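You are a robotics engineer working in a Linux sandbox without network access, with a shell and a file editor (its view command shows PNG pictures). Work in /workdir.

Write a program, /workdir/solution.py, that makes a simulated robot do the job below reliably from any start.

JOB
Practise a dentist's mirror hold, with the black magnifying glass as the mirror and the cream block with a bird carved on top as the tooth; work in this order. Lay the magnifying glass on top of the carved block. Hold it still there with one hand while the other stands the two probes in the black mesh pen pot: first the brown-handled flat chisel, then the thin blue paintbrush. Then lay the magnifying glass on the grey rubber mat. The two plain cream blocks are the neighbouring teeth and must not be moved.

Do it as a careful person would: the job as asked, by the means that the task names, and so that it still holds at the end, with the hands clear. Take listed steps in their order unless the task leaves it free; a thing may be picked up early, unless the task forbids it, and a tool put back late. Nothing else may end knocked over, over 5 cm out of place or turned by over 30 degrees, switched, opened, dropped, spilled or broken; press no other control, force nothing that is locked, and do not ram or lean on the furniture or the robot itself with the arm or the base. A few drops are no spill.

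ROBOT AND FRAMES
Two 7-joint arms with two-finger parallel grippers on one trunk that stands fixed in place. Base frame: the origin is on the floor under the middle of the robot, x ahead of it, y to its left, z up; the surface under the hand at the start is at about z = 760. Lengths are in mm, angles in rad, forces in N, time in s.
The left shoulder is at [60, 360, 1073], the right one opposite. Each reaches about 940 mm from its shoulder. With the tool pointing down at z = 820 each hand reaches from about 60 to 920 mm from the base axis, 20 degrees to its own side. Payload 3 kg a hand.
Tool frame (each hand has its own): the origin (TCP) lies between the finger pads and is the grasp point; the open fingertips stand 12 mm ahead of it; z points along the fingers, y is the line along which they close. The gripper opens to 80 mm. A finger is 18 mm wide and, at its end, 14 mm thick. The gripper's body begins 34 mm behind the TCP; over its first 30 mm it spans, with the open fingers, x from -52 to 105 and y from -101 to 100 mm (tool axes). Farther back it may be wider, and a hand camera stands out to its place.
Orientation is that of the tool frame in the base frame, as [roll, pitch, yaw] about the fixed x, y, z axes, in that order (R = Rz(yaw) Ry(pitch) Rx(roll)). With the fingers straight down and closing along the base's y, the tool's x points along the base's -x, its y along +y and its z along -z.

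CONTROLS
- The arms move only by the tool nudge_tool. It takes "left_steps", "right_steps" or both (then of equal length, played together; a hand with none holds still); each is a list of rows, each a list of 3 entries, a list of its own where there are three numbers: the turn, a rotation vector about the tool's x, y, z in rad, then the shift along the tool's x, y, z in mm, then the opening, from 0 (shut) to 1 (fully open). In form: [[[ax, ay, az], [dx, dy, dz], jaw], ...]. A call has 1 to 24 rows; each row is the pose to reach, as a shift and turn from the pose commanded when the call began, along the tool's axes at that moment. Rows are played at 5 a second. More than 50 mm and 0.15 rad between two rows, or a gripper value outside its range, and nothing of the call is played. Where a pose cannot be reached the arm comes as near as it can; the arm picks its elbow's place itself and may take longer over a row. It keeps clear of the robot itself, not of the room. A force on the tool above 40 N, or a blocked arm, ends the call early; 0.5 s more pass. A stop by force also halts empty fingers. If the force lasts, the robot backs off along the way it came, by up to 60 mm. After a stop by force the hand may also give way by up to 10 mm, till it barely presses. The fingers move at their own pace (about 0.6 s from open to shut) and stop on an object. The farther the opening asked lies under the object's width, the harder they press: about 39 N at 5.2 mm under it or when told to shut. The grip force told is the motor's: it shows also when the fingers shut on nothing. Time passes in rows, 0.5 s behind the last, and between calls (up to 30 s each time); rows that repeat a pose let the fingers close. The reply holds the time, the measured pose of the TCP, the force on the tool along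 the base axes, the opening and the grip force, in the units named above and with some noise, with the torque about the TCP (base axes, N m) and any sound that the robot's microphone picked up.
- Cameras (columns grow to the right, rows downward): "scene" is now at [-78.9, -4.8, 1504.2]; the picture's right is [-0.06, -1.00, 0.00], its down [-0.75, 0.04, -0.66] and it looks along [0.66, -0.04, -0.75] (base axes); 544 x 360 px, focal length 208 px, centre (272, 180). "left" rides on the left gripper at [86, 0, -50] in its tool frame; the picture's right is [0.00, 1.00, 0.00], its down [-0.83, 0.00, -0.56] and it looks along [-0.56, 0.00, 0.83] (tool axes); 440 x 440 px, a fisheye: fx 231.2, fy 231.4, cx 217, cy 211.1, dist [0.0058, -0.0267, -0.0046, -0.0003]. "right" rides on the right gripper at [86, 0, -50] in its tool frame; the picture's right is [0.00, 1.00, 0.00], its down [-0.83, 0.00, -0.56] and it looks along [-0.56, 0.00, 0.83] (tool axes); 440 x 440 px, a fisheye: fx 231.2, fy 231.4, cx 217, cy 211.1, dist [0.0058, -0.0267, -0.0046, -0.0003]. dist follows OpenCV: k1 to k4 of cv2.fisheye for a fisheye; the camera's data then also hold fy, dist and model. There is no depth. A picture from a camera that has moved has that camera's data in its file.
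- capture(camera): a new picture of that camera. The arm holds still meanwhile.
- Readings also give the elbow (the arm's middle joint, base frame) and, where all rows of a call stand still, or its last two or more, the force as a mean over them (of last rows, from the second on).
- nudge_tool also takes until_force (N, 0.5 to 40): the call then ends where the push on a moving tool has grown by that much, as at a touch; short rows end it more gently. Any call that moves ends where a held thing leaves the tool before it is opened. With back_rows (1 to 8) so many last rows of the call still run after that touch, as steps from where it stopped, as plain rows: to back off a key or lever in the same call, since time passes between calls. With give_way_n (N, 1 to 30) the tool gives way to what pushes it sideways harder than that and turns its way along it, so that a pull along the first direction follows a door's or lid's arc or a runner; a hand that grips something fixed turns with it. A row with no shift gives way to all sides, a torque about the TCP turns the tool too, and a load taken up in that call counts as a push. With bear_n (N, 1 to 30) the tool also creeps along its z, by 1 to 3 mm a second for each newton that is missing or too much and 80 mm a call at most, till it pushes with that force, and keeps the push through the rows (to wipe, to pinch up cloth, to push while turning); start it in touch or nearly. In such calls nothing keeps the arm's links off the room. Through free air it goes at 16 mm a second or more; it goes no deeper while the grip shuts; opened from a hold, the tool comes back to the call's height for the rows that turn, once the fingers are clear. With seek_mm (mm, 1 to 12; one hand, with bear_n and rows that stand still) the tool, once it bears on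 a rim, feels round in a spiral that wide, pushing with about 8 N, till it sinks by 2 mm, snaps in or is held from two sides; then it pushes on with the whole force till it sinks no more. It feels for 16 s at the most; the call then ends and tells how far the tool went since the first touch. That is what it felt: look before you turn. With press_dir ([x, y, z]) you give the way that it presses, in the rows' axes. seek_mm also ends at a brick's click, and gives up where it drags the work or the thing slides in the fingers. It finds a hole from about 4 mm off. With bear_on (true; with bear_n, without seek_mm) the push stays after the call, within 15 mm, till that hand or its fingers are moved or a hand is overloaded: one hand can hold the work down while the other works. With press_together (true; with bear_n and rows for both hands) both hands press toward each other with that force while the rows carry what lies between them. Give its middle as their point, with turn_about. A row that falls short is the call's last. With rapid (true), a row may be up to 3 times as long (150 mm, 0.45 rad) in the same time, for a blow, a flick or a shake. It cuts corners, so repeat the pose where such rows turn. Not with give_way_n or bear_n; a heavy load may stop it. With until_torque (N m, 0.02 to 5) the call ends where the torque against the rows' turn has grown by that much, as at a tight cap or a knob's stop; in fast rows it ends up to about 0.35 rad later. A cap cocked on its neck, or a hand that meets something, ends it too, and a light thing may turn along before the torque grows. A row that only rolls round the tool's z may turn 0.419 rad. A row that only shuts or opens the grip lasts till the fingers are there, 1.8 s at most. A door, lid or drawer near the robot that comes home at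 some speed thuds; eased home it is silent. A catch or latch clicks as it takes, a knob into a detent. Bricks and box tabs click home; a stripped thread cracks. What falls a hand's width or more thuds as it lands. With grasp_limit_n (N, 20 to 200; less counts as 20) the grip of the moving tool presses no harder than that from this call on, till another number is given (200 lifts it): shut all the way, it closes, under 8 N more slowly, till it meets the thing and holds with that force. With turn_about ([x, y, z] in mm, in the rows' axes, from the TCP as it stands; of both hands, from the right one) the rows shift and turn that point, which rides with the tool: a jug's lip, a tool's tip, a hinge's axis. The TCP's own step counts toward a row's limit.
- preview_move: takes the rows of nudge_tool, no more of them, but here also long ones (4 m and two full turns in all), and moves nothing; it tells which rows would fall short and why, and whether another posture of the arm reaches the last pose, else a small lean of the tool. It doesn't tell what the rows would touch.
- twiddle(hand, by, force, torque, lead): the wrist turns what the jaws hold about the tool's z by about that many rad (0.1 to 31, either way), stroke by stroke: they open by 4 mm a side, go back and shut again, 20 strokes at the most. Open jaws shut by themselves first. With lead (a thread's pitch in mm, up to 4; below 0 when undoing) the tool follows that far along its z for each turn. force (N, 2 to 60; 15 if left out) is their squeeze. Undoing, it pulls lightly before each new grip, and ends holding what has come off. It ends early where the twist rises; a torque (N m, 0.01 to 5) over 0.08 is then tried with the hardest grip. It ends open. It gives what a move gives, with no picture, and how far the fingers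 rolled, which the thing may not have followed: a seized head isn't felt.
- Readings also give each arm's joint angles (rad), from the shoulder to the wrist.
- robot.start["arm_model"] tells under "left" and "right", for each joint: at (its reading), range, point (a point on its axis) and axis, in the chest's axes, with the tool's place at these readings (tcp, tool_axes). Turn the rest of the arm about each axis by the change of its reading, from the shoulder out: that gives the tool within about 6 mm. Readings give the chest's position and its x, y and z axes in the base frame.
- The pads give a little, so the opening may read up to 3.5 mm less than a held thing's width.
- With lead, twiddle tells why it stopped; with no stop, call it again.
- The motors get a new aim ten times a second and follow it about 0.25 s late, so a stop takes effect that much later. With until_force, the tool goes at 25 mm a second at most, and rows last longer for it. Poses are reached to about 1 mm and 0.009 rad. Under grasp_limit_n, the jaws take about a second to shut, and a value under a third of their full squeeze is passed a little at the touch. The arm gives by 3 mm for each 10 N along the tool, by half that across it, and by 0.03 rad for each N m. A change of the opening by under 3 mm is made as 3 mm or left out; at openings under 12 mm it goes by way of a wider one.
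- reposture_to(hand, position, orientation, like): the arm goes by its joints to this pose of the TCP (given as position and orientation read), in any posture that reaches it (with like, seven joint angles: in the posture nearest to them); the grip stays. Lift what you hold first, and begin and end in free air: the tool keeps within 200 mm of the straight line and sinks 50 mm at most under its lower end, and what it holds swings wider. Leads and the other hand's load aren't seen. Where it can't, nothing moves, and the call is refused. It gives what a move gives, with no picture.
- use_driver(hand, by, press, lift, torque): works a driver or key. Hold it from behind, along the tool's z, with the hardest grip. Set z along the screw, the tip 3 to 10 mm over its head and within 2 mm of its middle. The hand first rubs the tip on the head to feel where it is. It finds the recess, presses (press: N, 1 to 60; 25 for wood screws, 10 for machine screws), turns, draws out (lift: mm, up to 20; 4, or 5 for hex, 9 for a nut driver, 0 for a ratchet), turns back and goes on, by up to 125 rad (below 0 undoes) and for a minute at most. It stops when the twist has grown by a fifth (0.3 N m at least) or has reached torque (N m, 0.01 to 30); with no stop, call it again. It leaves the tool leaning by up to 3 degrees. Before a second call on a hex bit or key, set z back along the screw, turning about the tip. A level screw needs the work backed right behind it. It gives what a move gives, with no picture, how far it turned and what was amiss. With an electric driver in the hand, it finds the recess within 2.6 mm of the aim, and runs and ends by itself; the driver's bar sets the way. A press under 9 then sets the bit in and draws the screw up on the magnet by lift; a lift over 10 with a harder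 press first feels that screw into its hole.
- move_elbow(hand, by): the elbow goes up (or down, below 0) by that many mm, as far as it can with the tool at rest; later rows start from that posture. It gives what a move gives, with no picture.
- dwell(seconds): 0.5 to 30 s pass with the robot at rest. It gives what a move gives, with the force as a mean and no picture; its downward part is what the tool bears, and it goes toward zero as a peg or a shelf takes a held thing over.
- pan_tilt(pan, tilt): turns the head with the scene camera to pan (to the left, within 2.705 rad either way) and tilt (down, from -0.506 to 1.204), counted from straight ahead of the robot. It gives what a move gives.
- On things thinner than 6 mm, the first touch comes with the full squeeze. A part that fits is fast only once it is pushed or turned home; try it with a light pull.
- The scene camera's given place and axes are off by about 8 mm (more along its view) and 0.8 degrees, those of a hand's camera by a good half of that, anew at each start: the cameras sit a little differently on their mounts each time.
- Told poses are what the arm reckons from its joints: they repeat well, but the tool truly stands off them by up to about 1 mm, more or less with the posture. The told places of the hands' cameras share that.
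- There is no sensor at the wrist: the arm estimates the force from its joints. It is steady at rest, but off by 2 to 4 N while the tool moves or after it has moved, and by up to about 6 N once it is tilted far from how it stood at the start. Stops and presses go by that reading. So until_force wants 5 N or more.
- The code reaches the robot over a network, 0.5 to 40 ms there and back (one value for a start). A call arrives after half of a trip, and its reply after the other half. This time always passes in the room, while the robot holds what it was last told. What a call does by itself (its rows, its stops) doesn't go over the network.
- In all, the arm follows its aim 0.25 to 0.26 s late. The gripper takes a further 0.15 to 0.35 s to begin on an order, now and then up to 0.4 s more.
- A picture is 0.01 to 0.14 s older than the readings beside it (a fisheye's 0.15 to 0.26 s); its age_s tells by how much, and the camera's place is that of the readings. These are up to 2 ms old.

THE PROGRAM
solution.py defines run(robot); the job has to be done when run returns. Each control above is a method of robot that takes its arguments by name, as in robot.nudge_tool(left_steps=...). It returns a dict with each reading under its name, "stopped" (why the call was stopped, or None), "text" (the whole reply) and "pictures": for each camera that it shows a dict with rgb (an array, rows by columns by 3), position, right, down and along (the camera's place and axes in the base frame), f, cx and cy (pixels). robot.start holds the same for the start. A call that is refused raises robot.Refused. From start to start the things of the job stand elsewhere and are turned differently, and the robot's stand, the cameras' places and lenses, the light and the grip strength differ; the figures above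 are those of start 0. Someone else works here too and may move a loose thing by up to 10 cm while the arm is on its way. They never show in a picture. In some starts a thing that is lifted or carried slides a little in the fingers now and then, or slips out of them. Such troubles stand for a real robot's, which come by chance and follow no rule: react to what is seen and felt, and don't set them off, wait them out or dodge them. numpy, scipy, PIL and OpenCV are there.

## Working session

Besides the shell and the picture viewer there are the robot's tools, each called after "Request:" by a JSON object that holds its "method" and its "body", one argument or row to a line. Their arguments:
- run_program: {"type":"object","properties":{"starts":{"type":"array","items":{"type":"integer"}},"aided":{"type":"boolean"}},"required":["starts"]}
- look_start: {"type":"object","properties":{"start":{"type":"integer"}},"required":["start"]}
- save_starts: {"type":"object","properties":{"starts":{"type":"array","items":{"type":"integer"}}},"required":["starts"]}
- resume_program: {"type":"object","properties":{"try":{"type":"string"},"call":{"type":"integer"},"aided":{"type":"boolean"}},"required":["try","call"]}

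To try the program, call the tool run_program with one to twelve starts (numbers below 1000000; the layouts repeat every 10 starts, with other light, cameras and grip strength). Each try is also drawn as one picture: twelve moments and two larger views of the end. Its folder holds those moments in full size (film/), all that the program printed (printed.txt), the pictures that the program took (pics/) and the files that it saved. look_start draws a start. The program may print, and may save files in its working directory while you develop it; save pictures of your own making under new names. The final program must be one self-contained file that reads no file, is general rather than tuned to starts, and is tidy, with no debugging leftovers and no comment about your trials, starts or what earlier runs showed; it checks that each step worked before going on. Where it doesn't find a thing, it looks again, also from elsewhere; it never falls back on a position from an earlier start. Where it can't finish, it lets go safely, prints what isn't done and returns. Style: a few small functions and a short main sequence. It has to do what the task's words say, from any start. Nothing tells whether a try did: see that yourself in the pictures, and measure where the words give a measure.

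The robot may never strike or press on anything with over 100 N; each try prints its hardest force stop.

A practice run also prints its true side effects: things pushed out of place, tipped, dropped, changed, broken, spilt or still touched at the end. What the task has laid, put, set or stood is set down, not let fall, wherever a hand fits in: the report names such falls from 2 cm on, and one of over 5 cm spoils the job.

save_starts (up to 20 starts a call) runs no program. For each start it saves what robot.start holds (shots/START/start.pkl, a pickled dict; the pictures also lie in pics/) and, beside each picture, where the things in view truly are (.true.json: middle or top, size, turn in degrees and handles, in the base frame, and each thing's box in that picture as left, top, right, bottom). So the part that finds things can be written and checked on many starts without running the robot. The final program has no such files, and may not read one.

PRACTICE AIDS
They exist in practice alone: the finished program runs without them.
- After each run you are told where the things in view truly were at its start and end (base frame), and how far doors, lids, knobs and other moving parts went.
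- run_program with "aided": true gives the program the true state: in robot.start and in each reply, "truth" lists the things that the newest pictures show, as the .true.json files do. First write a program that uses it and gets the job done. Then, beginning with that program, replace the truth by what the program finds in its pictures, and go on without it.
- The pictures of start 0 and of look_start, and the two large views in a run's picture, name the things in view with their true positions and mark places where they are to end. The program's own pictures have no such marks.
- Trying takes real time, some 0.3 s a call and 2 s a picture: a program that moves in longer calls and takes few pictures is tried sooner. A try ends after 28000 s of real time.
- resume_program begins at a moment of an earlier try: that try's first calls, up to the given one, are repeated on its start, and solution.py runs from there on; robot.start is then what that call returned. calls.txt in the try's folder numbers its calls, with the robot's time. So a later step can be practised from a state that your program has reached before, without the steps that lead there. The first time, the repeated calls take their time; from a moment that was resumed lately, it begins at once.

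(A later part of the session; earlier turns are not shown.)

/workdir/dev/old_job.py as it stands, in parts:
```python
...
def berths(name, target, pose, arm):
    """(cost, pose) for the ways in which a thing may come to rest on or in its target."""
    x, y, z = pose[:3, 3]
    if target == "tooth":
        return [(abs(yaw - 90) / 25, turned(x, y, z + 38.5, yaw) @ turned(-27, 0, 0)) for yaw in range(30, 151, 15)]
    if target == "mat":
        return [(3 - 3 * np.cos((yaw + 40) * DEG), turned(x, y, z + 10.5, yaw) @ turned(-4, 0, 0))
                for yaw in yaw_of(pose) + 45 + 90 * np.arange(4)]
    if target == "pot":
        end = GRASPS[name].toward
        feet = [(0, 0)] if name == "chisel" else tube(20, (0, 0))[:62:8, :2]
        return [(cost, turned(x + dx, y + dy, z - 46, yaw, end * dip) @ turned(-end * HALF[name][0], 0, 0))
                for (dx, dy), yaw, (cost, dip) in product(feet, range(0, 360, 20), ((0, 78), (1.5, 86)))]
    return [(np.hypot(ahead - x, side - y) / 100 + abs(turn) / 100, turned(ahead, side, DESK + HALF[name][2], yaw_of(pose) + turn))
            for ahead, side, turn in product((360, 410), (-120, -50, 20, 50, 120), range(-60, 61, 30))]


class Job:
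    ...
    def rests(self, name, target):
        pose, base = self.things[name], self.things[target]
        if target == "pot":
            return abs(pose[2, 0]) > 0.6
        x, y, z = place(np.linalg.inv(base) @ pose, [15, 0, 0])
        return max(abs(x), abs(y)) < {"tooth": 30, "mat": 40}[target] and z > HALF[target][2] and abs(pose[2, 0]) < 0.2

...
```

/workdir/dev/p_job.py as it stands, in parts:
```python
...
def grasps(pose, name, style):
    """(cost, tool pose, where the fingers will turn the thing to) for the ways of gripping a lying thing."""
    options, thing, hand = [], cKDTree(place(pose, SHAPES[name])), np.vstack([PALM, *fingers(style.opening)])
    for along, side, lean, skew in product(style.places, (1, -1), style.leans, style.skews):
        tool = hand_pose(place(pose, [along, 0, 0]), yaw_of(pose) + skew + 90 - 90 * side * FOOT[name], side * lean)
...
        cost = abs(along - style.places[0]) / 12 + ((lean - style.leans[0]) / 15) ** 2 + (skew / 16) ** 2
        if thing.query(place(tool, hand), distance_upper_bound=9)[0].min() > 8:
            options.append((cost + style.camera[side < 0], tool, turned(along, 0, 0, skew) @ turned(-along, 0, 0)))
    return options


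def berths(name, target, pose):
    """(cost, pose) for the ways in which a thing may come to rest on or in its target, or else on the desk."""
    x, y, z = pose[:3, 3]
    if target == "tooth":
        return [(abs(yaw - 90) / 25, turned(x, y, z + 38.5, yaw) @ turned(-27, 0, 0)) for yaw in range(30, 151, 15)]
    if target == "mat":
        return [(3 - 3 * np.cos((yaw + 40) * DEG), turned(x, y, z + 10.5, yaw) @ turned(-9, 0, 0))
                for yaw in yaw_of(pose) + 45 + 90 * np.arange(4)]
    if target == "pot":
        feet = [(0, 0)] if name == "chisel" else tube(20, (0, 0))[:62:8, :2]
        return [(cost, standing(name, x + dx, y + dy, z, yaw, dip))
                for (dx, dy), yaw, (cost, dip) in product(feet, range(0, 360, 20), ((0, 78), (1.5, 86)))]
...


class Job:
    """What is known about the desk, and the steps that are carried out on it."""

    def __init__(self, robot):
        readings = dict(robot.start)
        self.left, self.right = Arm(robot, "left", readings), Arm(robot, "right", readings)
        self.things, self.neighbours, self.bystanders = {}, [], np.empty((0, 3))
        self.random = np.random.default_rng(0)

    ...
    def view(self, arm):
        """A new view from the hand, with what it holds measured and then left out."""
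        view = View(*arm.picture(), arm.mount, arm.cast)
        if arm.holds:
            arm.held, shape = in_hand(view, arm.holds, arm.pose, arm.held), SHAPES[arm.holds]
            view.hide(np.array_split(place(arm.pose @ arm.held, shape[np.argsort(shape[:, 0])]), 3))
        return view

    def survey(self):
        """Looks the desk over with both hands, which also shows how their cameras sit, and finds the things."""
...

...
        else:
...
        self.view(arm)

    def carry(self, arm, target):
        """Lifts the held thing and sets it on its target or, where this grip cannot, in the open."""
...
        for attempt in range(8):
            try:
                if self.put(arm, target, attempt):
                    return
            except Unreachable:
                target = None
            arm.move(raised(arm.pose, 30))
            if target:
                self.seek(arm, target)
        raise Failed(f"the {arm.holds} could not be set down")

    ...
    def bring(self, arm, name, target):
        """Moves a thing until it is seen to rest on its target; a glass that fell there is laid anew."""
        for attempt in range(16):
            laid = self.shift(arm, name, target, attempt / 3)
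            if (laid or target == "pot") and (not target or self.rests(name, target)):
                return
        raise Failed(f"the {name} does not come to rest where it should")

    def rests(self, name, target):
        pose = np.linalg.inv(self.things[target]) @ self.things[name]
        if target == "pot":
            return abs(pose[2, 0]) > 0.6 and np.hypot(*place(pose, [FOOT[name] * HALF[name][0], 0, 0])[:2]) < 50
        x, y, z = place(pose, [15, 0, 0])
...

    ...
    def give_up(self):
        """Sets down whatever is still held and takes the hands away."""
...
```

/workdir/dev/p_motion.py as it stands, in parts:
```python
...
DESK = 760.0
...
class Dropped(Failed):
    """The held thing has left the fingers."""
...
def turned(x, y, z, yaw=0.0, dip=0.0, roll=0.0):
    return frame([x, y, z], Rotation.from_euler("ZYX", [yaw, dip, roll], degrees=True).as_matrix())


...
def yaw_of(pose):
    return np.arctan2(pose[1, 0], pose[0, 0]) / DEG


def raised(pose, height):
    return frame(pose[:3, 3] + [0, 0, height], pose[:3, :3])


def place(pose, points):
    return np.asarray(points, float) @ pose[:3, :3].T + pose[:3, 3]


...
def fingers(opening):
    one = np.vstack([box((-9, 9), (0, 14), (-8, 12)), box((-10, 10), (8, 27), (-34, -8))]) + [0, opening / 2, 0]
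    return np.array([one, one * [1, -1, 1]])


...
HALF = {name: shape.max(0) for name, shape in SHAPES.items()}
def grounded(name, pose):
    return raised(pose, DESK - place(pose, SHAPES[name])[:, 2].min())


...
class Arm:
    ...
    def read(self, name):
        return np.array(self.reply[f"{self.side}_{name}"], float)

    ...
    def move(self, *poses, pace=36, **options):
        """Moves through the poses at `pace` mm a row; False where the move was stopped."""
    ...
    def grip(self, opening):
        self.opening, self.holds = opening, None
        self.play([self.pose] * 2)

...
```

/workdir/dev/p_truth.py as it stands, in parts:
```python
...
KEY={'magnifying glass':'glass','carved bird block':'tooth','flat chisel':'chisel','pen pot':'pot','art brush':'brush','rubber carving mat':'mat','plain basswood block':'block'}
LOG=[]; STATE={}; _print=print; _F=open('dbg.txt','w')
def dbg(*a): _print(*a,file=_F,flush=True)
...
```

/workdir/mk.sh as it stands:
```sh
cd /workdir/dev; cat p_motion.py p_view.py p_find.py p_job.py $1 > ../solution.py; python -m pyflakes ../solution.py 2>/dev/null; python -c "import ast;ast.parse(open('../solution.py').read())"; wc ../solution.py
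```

View /workdir/v/a.png

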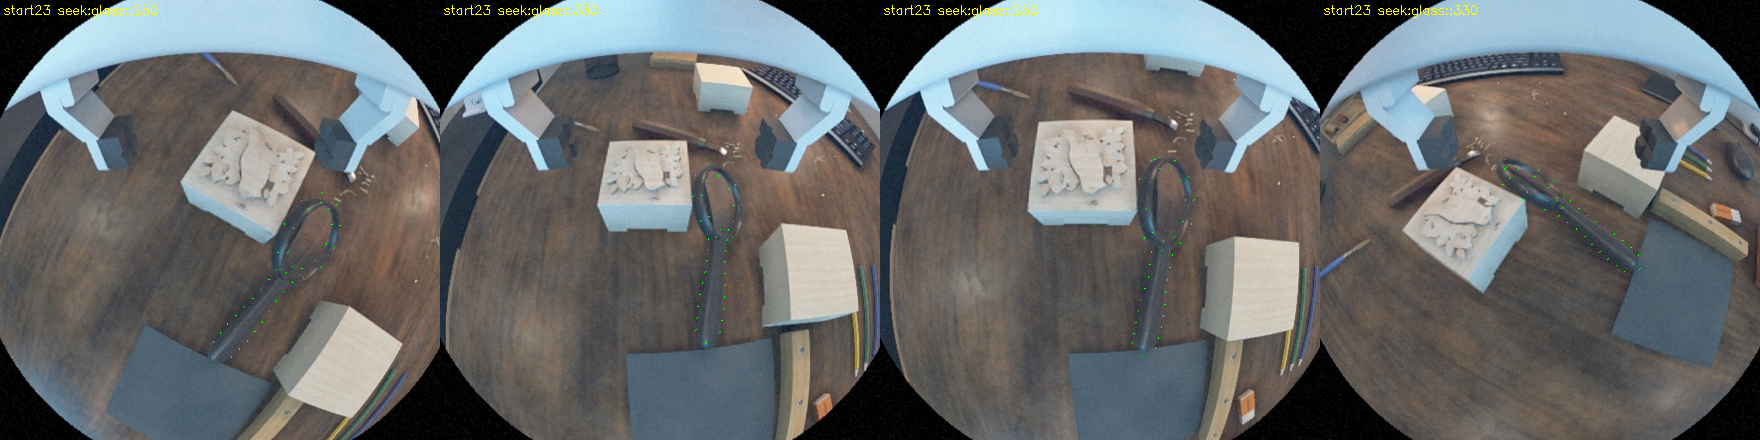

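```bash
cd /workdir; python - <<'E'
p='dev/p_job.py'; s=open(p).read()
old='''        underside = tool[2, 3] - HALF[name][2]
        tips = DESK + 0.7 if underside < DESK + 1 else underside + 2.5
        tool = raised(tool, tips - place(tool, fingers(0)[0])[:, 2].min())
'''
assert old in s
s=s.replace(old,'''        tips = tool[2, 3] - HALF[name][2] + (2.5 if pose[2, 2] > 0.98 else -5)
        tool = raised(tool, (tips if tips > DESK + 3.5 else DESK + 0.7) - place(tool, fingers(0)[0])[:, 2].min())
''')
a=s.index("    return [(np.hypot(ahead - x, side - y) / 100"); b=s.index("class Job:")
s=s[:a]+'''    attitudes = (0, turned(0, 0, 0, yaw_of(pose))), (4, turned(-x, -y, 0) @ pose)
    return [(cost + (np.hypot(ahead - x, side - y) + abs(turn)) / 100, grounded(name, turned(ahead, side, 0, turn) @ attitude))
            for ahead, side, turn, (cost, attitude) in product((360, 410), (-120, -50, 20, 50, 120), range(-60, 61, 30), attitudes)]


'''+s[b:]
old='''        """Lifts the held thing and sets it on its target or, where this grip cannot, in the open."""
        arm.move(raised(arm.pose, 30), raised(arm.pose, 60), pace=20)
        self.view(arm)
'''
assert old in s
s=s.replace(old,'''        """Lifts the held thing and sets it on its target or, where this grip cannot, in the open."""
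        self.lift(arm)
''')
s=s.replace('''    def carry(self''','''    def lift(self, arm):
        """Lifts the held thing; from the tooth it is drawn off low, handle first, to keep it from over the other blocks."""
        pose = self.things[arm.holds]
        if pose[2, 3] > DESK + 60:
            arm.move(raised(arm.pose, 16), turned(*-105 * pose[:2, 0], 20) @ arm.pose, pace=20)
        else:
            arm.move(raised(arm.pose, 60), pace=20)
        self.view(arm)

    def carry(self''')
s=s.replace("z > HALF[target][2] and abs(pose[2, 0]) < 0.2","z > HALF[target][2] and pose[2, 2] > 0.97")
open(p,'w').write(s)
E
cat > dev/p_exp.py <<'E'
_lift=Job.lift; DROP=[]
def lift(s,arm):
    if DROP and s.things['glass'][2,3]>820:
        d=DROP.pop(); arm.move(raised(arm.pose,16),turned(*-d*s.things['glass'][:2,0],20)@arm.pose,pace=20)
        h=arm.held; arm.grip(60); arm.grip(60); arm.held=h; dbg('EXP let go',d,arm.pose[:3,3].round()); raise Dropped('test')
    return _lift(s,arm)
Job.lift=lift
_seek=Job.seek
def seek(s,arm,n):
    _seek(s,arm,n); dbg('   truth',[(t['centre'],t['tilt'],t['yaw']) for t in LOG[-1]['truth'] if KEY.get(t['name'])==n],Rotation.from_matrix(s.things[n][:3,:3]).as_euler('ZYX',degrees=True).round())
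Job.seek=seek
def _run(robot):
    j=Job(robot); j.survey(); j.bring(j.right,'glass','tooth')
    for d in (25,50,75,100):
        DROP.append(d)
        try: j.bring(j.right,'glass','tooth'); dbg('EXP round ok')
        except Failed as e: dbg('EXP failed',e); j.give_up(); break
E
sh mk.sh "p_truth.py p_exp.py"
```

```text
  953  5944 49390 ../solution.py
```

Request:
{"method": "run_program", "body": {
  "starts": [36,31],
  "aided": true
}}

```text
start 36: the program ran to its end; ended at 330 s after 299 calls; force stops 0; side effects: none; picture: runs/019_start36/film.png
truly, at the start (base frame, mm): magnifying glass middle [274.0, -140.0, 769.0], turned 123.0 degrees; carved bird block middle [465.0, -59.0, 791.0], turned -145.0 degrees; flat chisel middle [509.0, 71.0, 771.0], turned -25.0 degrees; pen pot middle [359.0, 316.0, 809.0], turned 73.0 degrees; art brush middle [362.0, 131.0, 765.0], turned -80.0 degrees; rubber carving mat middle [530.0, -285.0, 761.0], turned -87.0 degrees; plain basswood block middle [680.0, 50.0, 791.0], turned -90.0 degrees; plain basswood block middle [639.0, -133.0, 791.0], turned 49.0 degrees; amplifier power switch middle [629.0, -439.0, 823.0], turned to -22.0 degrees (shut -22.0, open 22.0); eraser middle [680.0, -330.0, 766.0], turned -70.0 degrees; pencil middle [736.0, -220.0, 764.0], turned -87.0 degrees; alt key middle [740.0, 322.0, 776.0], slid to -0.0 (shut 0.0, open 3.0); space bar middle [779.0, 262.0, 776.0], slid to -0.0 (shut 0.0, open 3.0); function key middle [727.0, 342.0, 776.0], slid to -0.0 (shut 0.0, open 3.0); pencil middle [765.0, -220.0, 764.0], turned -92.0 degrees; sanding block middle [515.0, 385.0, 775.0], turned -10.0 degrees
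truly, at the end (base frame, mm): magnifying glass middle [467.0, -85.0, 829.0], turned 90.0 degrees; carved bird block middle [464.0, -58.0, 791.0], turned -145.0 degrees; flat chisel middle [509.0, 71.0, 771.0], turned -25.0 degrees; pen pot middle [359.0, 316.0, 809.0], turned 73.0 degrees; art brush middle [362.0, 131.0, 765.0], turned -80.0 degrees; rubber carving mat middle [528.0, -284.0, 761.0], turned -86.0 degrees; plain basswood block middle [680.0, 50.0, 791.0], turned -90.0 degrees; plain basswood block middle [650.0, -136.0, 791.0], turned 58.0 degrees; sanding block middle [515.0, 385.0, 775.0], turned -10.0 degrees; pencil middle [736.0, -220.0, 764.0], turned -87.0 degrees; eraser middle [680.0, -330.0, 766.0], turned -70.0 degrees; pencil middle [765.0, -220.0, 764.0], turned -92.0 degrees; wide gouge middle [490.0, 555.0, 776.0], turned -88.0 degrees; narrow gouge middle [532.0, 555.0, 776.0], turned -92.0 degrees; tool tray middle [535.0, 555.0, 771.0], turned -90.0 degrees; pencil middle [794.0, -221.0, 764.0], turned -97.0 degrees
truly, parts that move: amplifier power switch turns from -22 (shut) to 22 (open) degrees: -22 at the start, -22 to -22 on the way, -22 at the end; alt key slides from 0 (shut) to 3 (open) mm: -0 at the start, -0 to -0 on the way, -0 at the end; space bar slides from 0 (shut) to 3 (open) mm: -0 at the start, -0 to -0 on the way, -0 at the end; function key slides from 0 (shut) to 3 (open) mm: -0 at the start, -0 to -0 on the way, -0 at the end; source knob turns from 0 (shut) to 70 (open) degrees: 0 at the start, 0 to 0 on the way, 0 at the end; letter b key slides from 0 (shut) to 3 (open) mm: -0 at the start, -0 to -0 on the way, -0 at the end; letter v key slides from 0 (shut) to 3 (open) mm: -0 at the start, -0 to -0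 on the way, -0 at the end; letter n key slides from 0 (shut) to 3 (open) mm: -0 at the start, -0 to -0 on the way, -0 at the end

start 31: the program ran to its end; ended at 504 s after 433 calls; force stops 0; side effects: none; picture: runs/019_start31/film.png
truly, at the start (base frame, mm): magnifying glass middle [353.0, -448.0, 769.0], turned -32.0 degrees; carved bird block middle [516.0, -146.0, 791.0], turned -6.0 degrees; flat chisel middle [559.0, 71.0, 771.0], turned -25.0 degrees; pen pot middle [393.0, 207.0, 809.0], turned 57.0 degrees; art brush middle [292.0, -51.0, 765.0], turned 60.0 degrees; rubber carving mat middle [565.0, -314.0, 761.0], turned 81.0 degrees; plain basswood block middle [730.0, 50.0, 791.0], turned -90.0 degrees; plain basswood block middle [698.0, -139.0, 791.0], turned -16.0 degrees; source knob middle [682.0, -489.0, 822.0], turned to 0.0 degrees (shut 0.0, open 70.0)
truly, at the end (base frame, mm): magnifying glass middle [409.0, 11.0, 769.0], turned 87.0 degrees; carved bird block middle [520.0, -141.0, 791.0], turned -5.0 degrees; flat chisel middle [559.0, 71.0, 771.0], turned -25.0 degrees; pen pot middle [393.0, 207.0, 809.0], turned 57.0 degrees; art brush middle [292.0, -51.0, 765.0], turned 60.0 degrees; rubber carving mat middle [565.0, -316.0, 761.0], turned 82.0 degrees; plain basswood block middle [730.0, 50.0, 791.0], turned -90.0 degrees; plain basswood block middle [698.0, -139.0, 791.0], turned -16.0 degrees; sanding block middle [565.0, 385.0, 775.0], turned -10.0 degrees; amplifier power switch middle [679.0, -439.0, 823.0], turned to -22.0 degrees (shut -22.0, open 22.0); source knob middle [682.0, -489.0, 822.0], turned to 0.0 degrees (shut 0.0, open 70.0); wide gouge middle [540.0, 555.0, 776.0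], turned -88.0 degrees; narrow gouge middle [582.0, 555.0, 776.0], turned -92.0 degrees; volume knob middle [685.0, -545.0, 822.0], turned to 0.0 degrees (shut 0.0, open 270.0); tool tray middle [585.0, 555.0, 771.0], turned -90.0 degrees; amplifier middle [700.0, -500.0, 787.0], turned -90.0 degrees
truly, parts that move: source knob turns from 0 (shut) to 70 (open) degrees: 0 at the start, 0 to 0 on the way, 0 at the end; space bar slides from 0 (shut) to 3 (open) mm: -0 at the start, -0 to -0 on the way, -0 at the end; alt key slides from 0 (shut) to 3 (open) mm: -0 at the start, -0 to -0 on the way, -0 at the end; function key slides from 0 (shut) to 3 (open) mm: -0 at the start, -0 to -0 on the way, -0 at the end; letter c key slides from 0 (shut) to 3 (open) mm: -0 at the start, -0 to -0 on the way, -0 at the end; control key slides from 0 (shut) to 3 (open) mm: -0 at the start, -0 to -0 on the way, -0 at the end; letter v key slides from 0 (shut) to 3 (open) mm: -0 at the start, -0 to -0 on the way, -0 at the end; letter x key slides from 0 (shut) to 3 (open) mm: -0 at the start, -0 to -0 on the way, -0 at the end
```

```bash
cd /workdir; for d in runs/019_*; do echo == $d; grep -v "survey\|tracked\|check\|^seek\|touch\|plan cost\|neighb\|anywhere glass 0.[789]" $d/dbg.txt | cut -c1-100; done
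```

```text
== runs/019_start31
take right glass [] True t 67.0 w 16.8 #12 [ 352. -449.  769.] err [-1. -1.  0.] yaw 1
put right glass ['tooth'] True t 85.0 w 79.9 #15 [ 515. -174.  830.] 
   truth [([515.0, -174.0, 829.0], 1, 90.0)] [92.  0.  0.]
take right glass [] True t 102.8 w 16.8 #20 [ 515. -173.  830.] err [-0.  1.  0.] yaw 1
EXP let go 25 [ 515. -201.  856.]
   anywhere glass 0.60 [ 515. -259.  799.] err [ 5. -1. -2.] yaw 6
   truth [([510.0, -258.0, 801.0], 20, 85.0)] [ 91. -22.  -1.]
take right glass [] True t 129.1 w 16.8 #25 [ 509. -260.  798.] err [-1. -2. -3.] yaw 0
put right glass ['tooth'] True t 145.7 w 79.9 #28 [ 515. -174.  830.] 
   truth [([517.0, -171.0, 829.0], 1, 91.0)] [92.  0.  0.]
EXP round ok
take right glass [] True t 163.4 w 16.5 #33 [ 516. -170.  830.] err [-1.  1.  0.] yaw 1
EXP let go 50 [ 519. -223.  857.]
   anywhere glass 0.45 [ 512. -237.  798.] err [-3.  1. -7.] yaw -1
   anywhere glass 0.52 [ 504. -242.  806.] err [-11.  -4.   1.] yaw -5
   truth [([515.0, -238.0, 805.0], 23, 91.0)] [ 86. -27. -28.]
take right glass [] False t 189.9 w 79.5 #38 [ 513. -235.  805.] err [-2.  3. -0.] yaw 171
   anywhere glass 0.35 [ 525. -232.  787.] err [ 10.   6. -18.] yaw -1
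   anywhere glass 0.67 [ 521. -240.  803.] err [ 6. -2. -2.] yaw 7
   truth [([515.0, -238.0, 805.0], 23, 91.0)] [ 98. -28.   0.]
take right glass [] True t 222.5 w 16.8 #45 [ 514. -241.  803.] err [-1. -3. -2.] yaw -0
put right glass ['tooth'] True t 239.2 w 79.9 #48 [ 515. -174.  830.] 
   truth [([516.0, -170.0, 829.0], 1, 90.0)] [91.  0.  0.]
EXP round ok
take right glass [] True t 256.9 w 16.8 #53 [ 515. -169.  830.] err [-1.  1.  0.] yaw 1
EXP let go 75 [ 517. -247.  857.]
   anywhere glass 0.40 [ 525. -240.  782.] err [ 10.   7. -21.] yaw -1
   truth [([515.0, -247.0, 803.0], 21, 90.0)] [ 90. -19.  -8.]
take right glass [] True t 291.7 w 16.8 #60 [ 514. -254.  809.] err [-1. -7.  6.] yaw 0
put right glass ['tooth'] True t 308.4 w 79.9 #63 [ 515. -174.  830.] 
   truth [([513.0, -169.0, 829.0], 1, 89.0)] [90.  0.  0.]
EXP round ok
take right glass [] True t 326.3 w 16.8 #68 [ 511. -168.  830.] err [-2.  1.  0.] yaw 1
EXP let go 100 [ 511. -272.  856.]
   anywhere glass 0.50 [ 511. -274.  802.] err [-0.  1.  4.] yaw 1
   truth [([511.0, -275.0, 798.0], 18, 90.0)] [91. 22. -5.]
take right glass [] True t 351.5 w 16.8 #73 [ 509. -273.  802.] err [-2.  2.  4.] yaw -4
put right glass ['tooth'] False t 361.0 w 16.8 #76 [ 509. -273.  802.] 
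   anywhere tooth -1.00 [ 515. -147.  791.] err [-5. -6.  0.] yaw -0
   anywhere tooth -1.00 [ 515. -147.  791.] err [-5. -6.  0.] yaw -0
   anywhere tooth 0.32 [ 723. -152.  791.] err [203. -11.   0.] yaw -21
   anywhere tooth -1.00 [ 515. -147.  791.] err [-5. -6.  0.] yaw -0
   anywhere tooth 0.29 [ 696. -465.  791.] err [ 176. -324.    0.] yaw 7
   anywhere tooth 0.39 [ 686. -163.  791.] err [166. -22.   0.] yaw -23
   anywhere tooth -1.00 [ 515. -147.  791.] err [-5. -6.  0.] yaw -0
   anywhere tooth 0.27 [743.  58. 791.] err [223. 199.   0.] yaw -19
   anywhere tooth -1.00 [ 515. -147.  791.] err [-5. -6.  0.] yaw -0
EXP failed the tooth is not to be found
put right glass [None] True t 497.8 w 79.9 #96 [410.  20. 804.] 
== runs/019_start36
take right glass [] True t 69.7 w 16.8 #12 [ 274. -140.  769.] err [-0.  0.  0.] yaw 1
put right glass ['tooth'] True t 85.4 w 79.8 #15 [465. -87. 830.] 
   truth [([467.0, -86.0, 829.0], 1, 90.0)] [90.  0.  0.]
take right glass [] True t 104.7 w 16.8 #20 [466. -87. 830.] err [-1. -1.  0.] yaw 1
EXP let go 25 [ 467. -115.  857.]
   truth [([512.0, -179.0, 771.0], 1, 80.0)] [81.  0.  0.]
take right glass [] True t 129.7 w 17.7 #25 [ 513. -180.  769.] err [ 1. -1. -2.] yaw -0
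put right glass ['tooth'] True t 145.5 w 79.6 #28 [465. -87. 830.] 
   truth [([466.0, -88.0, 829.0], 1, 89.0)] [89.  0.  0.]
EXP round ok
take right glass [] True t 165.0 w 16.8 #33 [466. -89. 830.] err [-0. -1.  0.] yaw 1
   DROPPED the glass slipped from the fingers 166.0 [ 465. -131.  855.]
   truth [([467.0, -90.0, 829.0], 1, 90.0)] [90.  0.  0.]
take right glass [] True t 187.0 w 16.8 #38 [467. -91. 830.] err [-0. -1.  0.] yaw 1
put right glass ['tooth'] True t 202.6 w 79.8 #41 [465. -87. 830.] 
   truth [([466.0, -85.0, 829.0], 1, 90.0)] [90.  0.  0.]
EXP round ok
take right glass [] True t 222.0 w 16.8 #46 [466. -87. 830.] err [-0. -2.  0.] yaw 1
EXP let go 75 [ 468. -164.  856.]
   truth [([517.0, -172.0, 771.0], 1, 55.0)] [53.  0.  0.]
take right glass [] True t 247.6 w 18.2 #51 [ 515. -173.  769.] err [-2. -1. -2.] yaw -1
   slid glass #52 [ 2.3 -0.2 -1.2] 7.9 err [-1.  1. -3.] yaw -0
put right glass ['tooth'] True t 263.1 w 80.0 #54 [465. -87. 830.] 
   truth [([464.0, -88.0, 829.0], 1, 90.0)] [90.  0.  0.]
EXP round ok
take right glass [] True t 282.7 w 16.8 #59 [464. -89. 830.] err [ 0. -1.  0.] yaw -1
EXP let go 100 [ 463. -193.  856.]
   truth [([462.0, -213.0, 771.0], 1, 83.0)] [83.  0.  0.]
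take right glass [] True t 306.5 w 16.8 #64 [ 462. -216.  769.] err [ 0. -3. -2.] yaw 2
   slid glass #65 [0.2 0.2 0.2] 8.1 err [-1. -2. -2.] yaw 0
put right glass ['tooth'] True t 322.2 w 79.8 #67 [465. -87. 830.] 
   truth [([467.0, -85.0, 829.0], 1, 90.0)] [90.  0.  0.]
EXP round ok
```

```bash
cd /workdir; cat mk.sh; wc -l dev/p_*.py; cat dev/p_job.py
```

```text
cd /workdir/dev; cat p_motion.py p_view.py p_find.py p_job.py $1 > ../solution.py; python -m pyflakes ../solution.py 2>/dev/null; python -c "import ast;ast.parse(open('../solution.py').read())"; wc ../solution.py
  162 dev/p_aided.py
   17 dev/p_exp.py
  199 dev/p_find.py
    6 dev/p_force.py
  342 dev/p_job.py
  231 dev/p_motion.py
   40 dev/p_oracle.py
   74 dev/p_truth.py
   90 dev/p_view.py
 1161 total


# The job

Grasp = namedtuple("Grasp", "places leans skews camera opening")
GRASPS = {"glass": Grasp((-3, -12), (10, 0, -10, -20, -28), (0, -12, 12), (0, 2), 46),
          "hold": Grasp((-66, -56), (10, 20, 0, -10), (0,), (0, 3), 54),
          "chisel": Grasp((-52, -60, -46), (25, 33, 41, 15, 5), (0, -12, 12, -24, 24), (4, 0), 50),
          "brush": Grasp((46, 33, 18), (25, 33, 15, 5, -5), (0, -12, 12, -24, 24), (4, 0), 40)}
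MAKESHIFTS = {"glass": Grasp((-45, -12, -60, -76), (10, -10, -30), (0, -18, 18, -34, 34), (0, 2), 60),
              "chisel": Grasp((-20, 2, 22, -42, -62), (25, 5, -15, 41), (0, -18, 18, -34, 34), (1, 0), 56),
              "brush": Grasp((10, 46, 70, -25, -55), (25, 5, -15), (0, -18, 18, -36, 36), (1, 0), 42)}
LOOKOUTS = (((430, 170, 310), -63, -11), ((650, 190, 300), -25, -18), ((560, 250, 240), 0, -40),
            ((440, 400, 320), 46, -29), ((470, 380, 340), 0, -14))


def lookout(arm, index):
    (x, y, height), heading, lean = LOOKOUTS[index]
    return hand_pose((x, arm.sign * y, DESK + height), arm.sign * heading, lean)


def grasps(pose, name, style):
    """(cost, tool pose, where the fingers will turn the thing to) for the ways of gripping a lying thing."""
    options, thing, hand = [], cKDTree(place(pose, SHAPES[name])), np.vstack([PALM, *fingers(style.opening)])
    for along, side, lean, skew in product(style.places, (1, -1), style.leans, style.skews):
        tool = hand_pose(place(pose, [along, 0, 0]), yaw_of(pose) + skew + 90 - 90 * side * FOOT[name], side * lean)
        tips = tool[2, 3] - HALF[name][2] + (2.5 if pose[2, 2] > 0.98 else -5)
        tool = raised(tool, (tips if tips > DESK + 3.5 else DESK + 0.7) - place(tool, fingers(0)[0])[:, 2].min())
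        cost = abs(along - style.places[0]) / 12 + ((lean - style.leans[0]) / 15) ** 2 + (skew / 16) ** 2
        if thing.query(place(tool, hand), distance_upper_bound=9)[0].min() > 8:
            options.append((cost + style.camera[side < 0], tool, turned(along, 0, 0, skew) @ turned(-along, 0, 0)))
    return options


def berths(name, target, pose):
    """(cost, pose) for the ways in which a thing may come to rest on or in its target, or else on the desk."""
    x, y, z = pose[:3, 3]
    if target == "tooth":
        return [(abs(yaw - 90) / 25, turned(x, y, z + 38.5, yaw) @ turned(-27, 0, 0)) for yaw in range(30, 151, 15)]
    if target == "mat":
        return [(3 - 3 * np.cos((yaw + 40) * DEG), turned(x, y, z + 10.5, yaw) @ turned(-9, 0, 0))
                for yaw in yaw_of(pose) + 45 + 90 * np.arange(4)]
    if target == "pot":
        feet = [(0, 0)] if name == "chisel" else tube(20, (0, 0))[:62:8, :2]
        return [(cost, standing(name, x + dx, y + dy, z, yaw, dip))
                for (dx, dy), yaw, (cost, dip) in product(feet, range(0, 360, 20), ((0, 78), (1.5, 86)))]
    attitudes = (0, turned(0, 0, 0, yaw_of(pose))), (4, turned(-x, -y, 0) @ pose)
    return [(cost + (np.hypot(ahead - x, side - y) + abs(turn)) / 100, grounded(name, turned(ahead, side, 0, turn) @ attitude))
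            for ahead, side, turn, (cost, attitude) in product((360, 410), (-120, -50, 20, 50, 120), range(-60, 61, 30), attitudes)]


class Job:
    """What is known about the desk, and the steps that are carried out on it."""

    def __init__(self, robot):
        readings = dict(robot.start)
        self.left, self.right = Arm(robot, "left", readings), Arm(robot, "right", readings)
        self.things, self.neighbours, self.bystanders = {}, [], np.empty((0, 3))
        self.random = np.random.default_rng(0)

    def other(self, arm):
        return self.right if arm is self.left else self.left

    def obstacles(self, *but):
        shapes = [place(pose, SHAPES[name]) for name, pose in self.things.items() if name not in but]
        return np.vstack([np.empty((0, 3))] + shapes + [place(pose, SHAPES["tooth"]) for pose in self.neighbours])

    def plan(self, arm, options, skip, onto=None, opening=80, vary=0.0):
        """The cheapest option whose pose is clear of everything and within reach, and the way to a place over it."""
        body, tree, doubtful = arm.body(opening), cKDTree(self.obstacles(skip)), cKDTree(self.bystanders)
        everything = cKDTree(np.vstack([self.obstacles(skip, onto), place(self.other(arm).pose, PALM)]))

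        def nearest(tree, points, limit=30):
            return min(tree.query(points, distance_upper_bound=limit)[0].min(), limit)

        def aloft(pose):
            pose = raised(pose, max(0, DESK + 105 - place(pose, body)[:, 2].min()))
            while nearest(tree, place(pose, body), 40) < 40:
                pose = raised(pose, 12)
            return pose

        def hover(pose):
            out = pose[:2, 3] - arm.points[0, :2]
            return aloft(turned(*out * 0.7 * max(0, 320 / np.linalg.norm(out) - 1), 0) @ pose)

        def risk(pose):
            points = np.vstack([place(raised(pose, height), body) for height in (0, 40, 80)])
            gap = min(nearest(everything, points), place(pose, PALM)[:, 2].min() - DESK + 8)
            return ((30 - gap) / 8) ** 2 + ((30 - nearest(doubtful, place(pose, PALM))) / 16) ** 2 if gap > 6 else np.inf

        costs = [option[0] + risk(option[1]) for option in options] + self.random.uniform(0, vary, len(options))
        best = [k for k in np.argsort(costs)[:120] if np.isfinite(costs[k])]
        if best:
            hovers = np.array([hover(options[k][1]) for k in best])
            joints, totals = arm.postures(np.array([options[k][1] for k in best]), hovers, self.other(arm))
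            totals += np.repeat(costs[best], 3)
            for n in [n for n in np.argsort(totals)[:24] if np.isfinite(totals[n])]:
                option = options[best[n // 3]]
                route = [aloft(pose) for pose in arm.sweep(joints[n])] + [hovers[n // 3]]
                if arm.can(route + [raised(option[1], 35), option[1]]):
                    return option, route
        raise Unreachable(f"the {arm.side} hand finds no clear pose within its reach")

    def go(self, arm, options, skip, **wishes):
        """Travels to a place over the best option; None if the arm was stopped on its way."""
        option, route = self.plan(arm, options, skip, **wishes)
        return option if arm.move(*route) else None

    def park(self, arm):
        with suppress(Unreachable):
            self.go(arm, [(0, lookout(arm, -1))], arm.holds)

    def view(self, arm):
        """A new view from the hand, with what it holds measured and then left out."""
        view = View(*arm.picture(), arm.mount, arm.cast)
        if arm.holds:
            arm.held, shape = in_hand(view, arm.holds, arm.pose, arm.held), SHAPES[arm.holds]
            view.hide(np.array_split(place(arm.pose @ arm.held, shape[np.argsort(shape[:, 0])]), 3))
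        return view

    def survey(self):
        """Looks the desk over with both hands, which also shows how their cameras sit, and finds the things."""
        views = []
        for arm in (self.left, self.right):
            pictures = []
            for index in range(len(LOOKOUTS)):
                arm.move(lookout(arm, index), pace=45)
                pictures.append(arm.picture())
            raw = [View(*picture) for picture in pictures]
            arm.mount, arm.cast = mount_error(raw), desk_colour(raw)
            views += [View(*picture, arm.mount, arm.cast) for picture in pictures]
        found = {name: on_desk(views, name, 40 if name == "tooth" else 20) for name in SHAPES}
        self.neighbours = [pose for score, pose in found["tooth"] if score > SURE and not carved(views, pose)]
        self.bystanders = bystanders(views)
        found["tooth"].sort(key=lambda seen: seen.score < SURE or not carved(views, seen.pose))
        self.things = {name: seen[0].pose for name, seen in found.items()}
        for name, (score, pose) in ((name, seen[0]) for name, seen in found.items()):
            if score < SURE or name == "tooth" and not carved(views, pose):
                arm = self.left if pose[1, 3] > 0 else self.right
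                self.seek(arm, name)
                self.park(arm)

    def look_down(self, arm, spot, offset, vary):
        """A view of a spot from above and about `offset` behind it, past whatever the hand holds."""
        options, sides = [], (-0.6, 0.6) if arm.holds else (0,)
        for heading, back, side, height in product(range(0, 360, 30), (20, 90, 150, 220), sides, (240, 320)):
            eye = place(turned(*spot, DESK + height, heading), [-back, side * height, 0])
            options.append((abs(back - offset) / 15 + height / 50,
                            hand_pose(eye, heading, np.arctan2(back, height) / DEG - 28) @ turned(-86, 0, 50)))
        with suppress(Unreachable):
            self.go(arm, options, arm.holds, vary=vary)
        view = self.view(arm)
        pot = tracked(view, "pot", self.things["pot"])
        if pot.score > SURE:
            self.things["pot"] = pot.pose
        return view

    def seek(self, arm, name):
        """Finds a thing in two views, looking first where it is expected and then farther afield."""
        expected = self.things[name][:2, 3]
        afield = sorted(product((400, 620), arm.sign * np.array([-120, 130, 400])), key=lambda p: np.hypot(*p - expected))
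        spots, hints = [expected, expected, *afield, expected], []
        for attempt, spot in enumerate(spots):
            views = [self.look_down(arm, spot, offset, attempt) for offset in (20, 90)]
            score, pose = anywhere(views, name, self.things)
            where = pose[:2, 3]
            if score > SURE and np.hypot(*where - spot) < 130:
                self.things[name] = pose
                return
            if score > SURE - 0.1 and len(hints) < 5 and all(np.hypot(*where - hint) > 50 for hint in hints):
                hints.append(where)
                spots.insert(attempt + 1, where)
        raise Failed(f"the {name} is not to be found")

    def take(self, arm, name, style, vary):
        """Grips a thing, looking again on the way down; False if it was not where it had been seen."""
        seen = self.things[name]
        under = "tooth" if seen[2, 3] > DESK + 60 else "mat"
        option = self.go(arm, grasps(seen, name, style), name, onto=under, opening=style.opening, vary=vary)
        if not option:
            return False
        grasp = np.linalg.inv(seen) @ option[1]
        for height in (40, 6):
            score, pose = tracked(self.view(arm), name, self.things[name])
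            if score < 0.22:
                return False
            self.things[name], goal = pose, raised(pose @ grasp, height)
            arm.opening = style.opening if height < 40 else 80
            if apart(pose, seen) > 15 or not (arm.move(goal) if height == 40 else arm.lower(goal) < 4):
                return False
        if refine([self.view(arm)], name, pose).score < 0.1 or arm.lower(pose @ grasp, 1.5) > 4:
            return False
        arm.grip(0)
        if not 0.8 * HALF[name][2] < arm.read("gripper_width") < 3.2 * HALF[name][2]:
            arm.grip(style.opening)
            return False
        arm.holds, arm.held = name, np.linalg.inv(arm.pose) @ pose @ option[2]
        arm.held[1, 3] = 0
        return True

    def put(self, arm, target, vary):
        """Sets the held thing down on its target and lets go; False if either has shifted or something is in the way."""
        name, held = arm.holds, arm.held
        options = [(cost, pose @ np.linalg.inv(held), pose) for cost, pose in berths(name, target, self.things[target or name])]
        option = self.go(arm, options, name, opening=GRASPS[name].opening, vary=vary, onto=target != "pot" and target)
        if not option:
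            return False
        for height in (110, 60, 10) if target == "pot" else (30, 8):
            view = self.view(arm)
            if apart(arm.held, held) > 15 or target and refine([view], target, self.things[target]).score < -0.12:
                return False
            goal = option[2] @ np.linalg.inv(arm.held)
            if arm.lower(raised(goal, height)) > 2:
                break
        else:
            arm.lower(raised(goal, -7), 1.5)
        if arm.pose[2, 3] > goal[2, 3] + (25 if target == "pot" else 10):
            return False
        self.things[name] = option[2]
        arm.let_go()
        return True

    def pick(self, arm, name, style, vary):
        """Grips a thing, or else backs off, finds it anew and returns False."""
        if self.take(arm, name, style, vary):
            return True
        arm.move(raised(arm.pose, 40))
        arm.grip(80)
        self.seek(arm, name)
        return False

    def lift(self, arm):
        """Lifts the held thing; from the tooth it is drawn off low, handle first, to keep it from over the other blocks."""
        pose = self.things[arm.holds]
        if pose[2, 3] > DESK + 60:
            arm.move(raised(arm.pose, 16), turned(*-105 * pose[:2, 0], 20) @ arm.pose, pace=20)
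        else:
            arm.move(raised(arm.pose, 60), pace=20)
        self.view(arm)

    def carry(self, arm, target):
        """Lifts the held thing and sets it on its target or, where this grip cannot, in the open."""
        self.lift(arm)
        for attempt in range(8):
            try:
                if self.put(arm, target, attempt):
                    return
            except Unreachable:
                target = None
            arm.move(raised(arm.pose, 30))
            if target:
                self.seek(arm, target)
        raise Failed(f"the {arm.holds} could not be set down")

    def shift(self, arm, name, target, vary):
        """One go at moving a thing; True if it was set down. What lies in a tight spot is first laid in the open."""
        try:
            gripped = self.pick(arm, name, GRASPS[name], vary)
        except Unreachable:
            gripped, target = self.pick(arm, name, MAKESHIFTS[name], vary), None
        if gripped:
            try:
                self.carry(arm, target)
            except Dropped:
                gripped, self.things[name] = False, turned(*(arm.pose @ arm.held)[:2, 3], DESK + HALF[name][2])
                arm.grip(80)
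            self.seek(arm, name)
        return gripped

    def bring(self, arm, name, target):
        """Moves a thing until it is seen to rest on its target; a glass that fell there is laid anew."""
        for attempt in range(16):
            laid = self.shift(arm, name, target, attempt / 3)
            if (laid or target == "pot") and (not target or self.rests(name, target)):
                return
        raise Failed(f"the {name} does not come to rest where it should")

    def rests(self, name, target):
        pose = np.linalg.inv(self.things[target]) @ self.things[name]
        if target == "pot":
            return abs(pose[2, 0]) > 0.6 and np.hypot(*place(pose, [FOOT[name] * HALF[name][0], 0, 0])[:2]) < 50
        x, y, z = place(pose, [15, 0, 0])
        return max(abs(x), abs(y)) < {"tooth": 30, "mat": 40}[target] and z > HALF[target][2] and pose[2, 2] > 0.97

    def gather(self):
        """Where the hand that is to handle a thing cannot grip it, has the other lay it nearer the middle."""
        for arm, name in ((self.left, "brush"), (self.left, "chisel"), (self.right, "glass")):
            try:
                self.plan(arm, grasps(self.things[name], name, MAKESHIFTS[name]), name, opening=MAKESHIFTS[name].opening)
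            except Unreachable:
                self.bring(self.other(arm), name, None)
                self.park(self.other(arm))

    def hold(self):
        """Lays the glass on the tooth and takes it by the end of its handle, which leaves the left hand room."""
        for attempt in range(6):
            if not self.rests("glass", "tooth"):
                self.bring(self.right, "glass", "tooth")
            if self.pick(self.right, "glass", GRASPS["hold"], attempt / 3):
                return
        raise Failed("the glass could not be held on the tooth")

    def stand(self, name):
        self.bring(self.left, name, "pot")
        if self.right.read("gripper_width") < HALF["glass"][2]:
            raise Failed("the right hand has lost hold of the glass")

    def finish(self):
        self.park(self.left)
        self.right.let_go()
        self.bring(self.right, "glass", "mat")
        self.park(self.right)

    def give_up(self):
        """Sets down whatever is still held and takes the hands away."""
        for arm in (self.left, self.right):
            with suppress(Failed, arm.robot.Refused):
                if arm.holds and apart(arm.pose @ arm.held, self.things[arm.holds]) > 15:
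                    self.put(arm, None, 0)
            with suppress(Failed, arm.robot.Refused):
                if arm.holds and apart(arm.pose @ arm.held, self.things[arm.holds]) > 15:
                    arm.lower(raised(arm.pose, DESK - place(arm.pose, arm.body(0))[:, 2].min()))
            with suppress(Failed, arm.robot.Refused):
                arm.let_go()
                self.park(arm)


def run(robot):
    job = Job(robot)
    steps = [("find the things", job.survey),
             ("get them within reach", job.gather),
             ("lay the magnifying glass on the carved block and hold it", job.hold),
             ("stand the chisel in the pot", lambda: job.stand("chisel")),
             ("stand the paintbrush in the pot", lambda: job.stand("brush")),
             ("lay the magnifying glass on the mat", job.finish)]
    for index, (_, step) in enumerate(steps):
        try:
            step()
        except (Failed, robot.Refused) as trouble:
            print(f"Stopped, as {trouble}. Not done:", "; ".join(text for text, _ in steps[index:]))
            return job.give_up()
    print("The job is done.")
```

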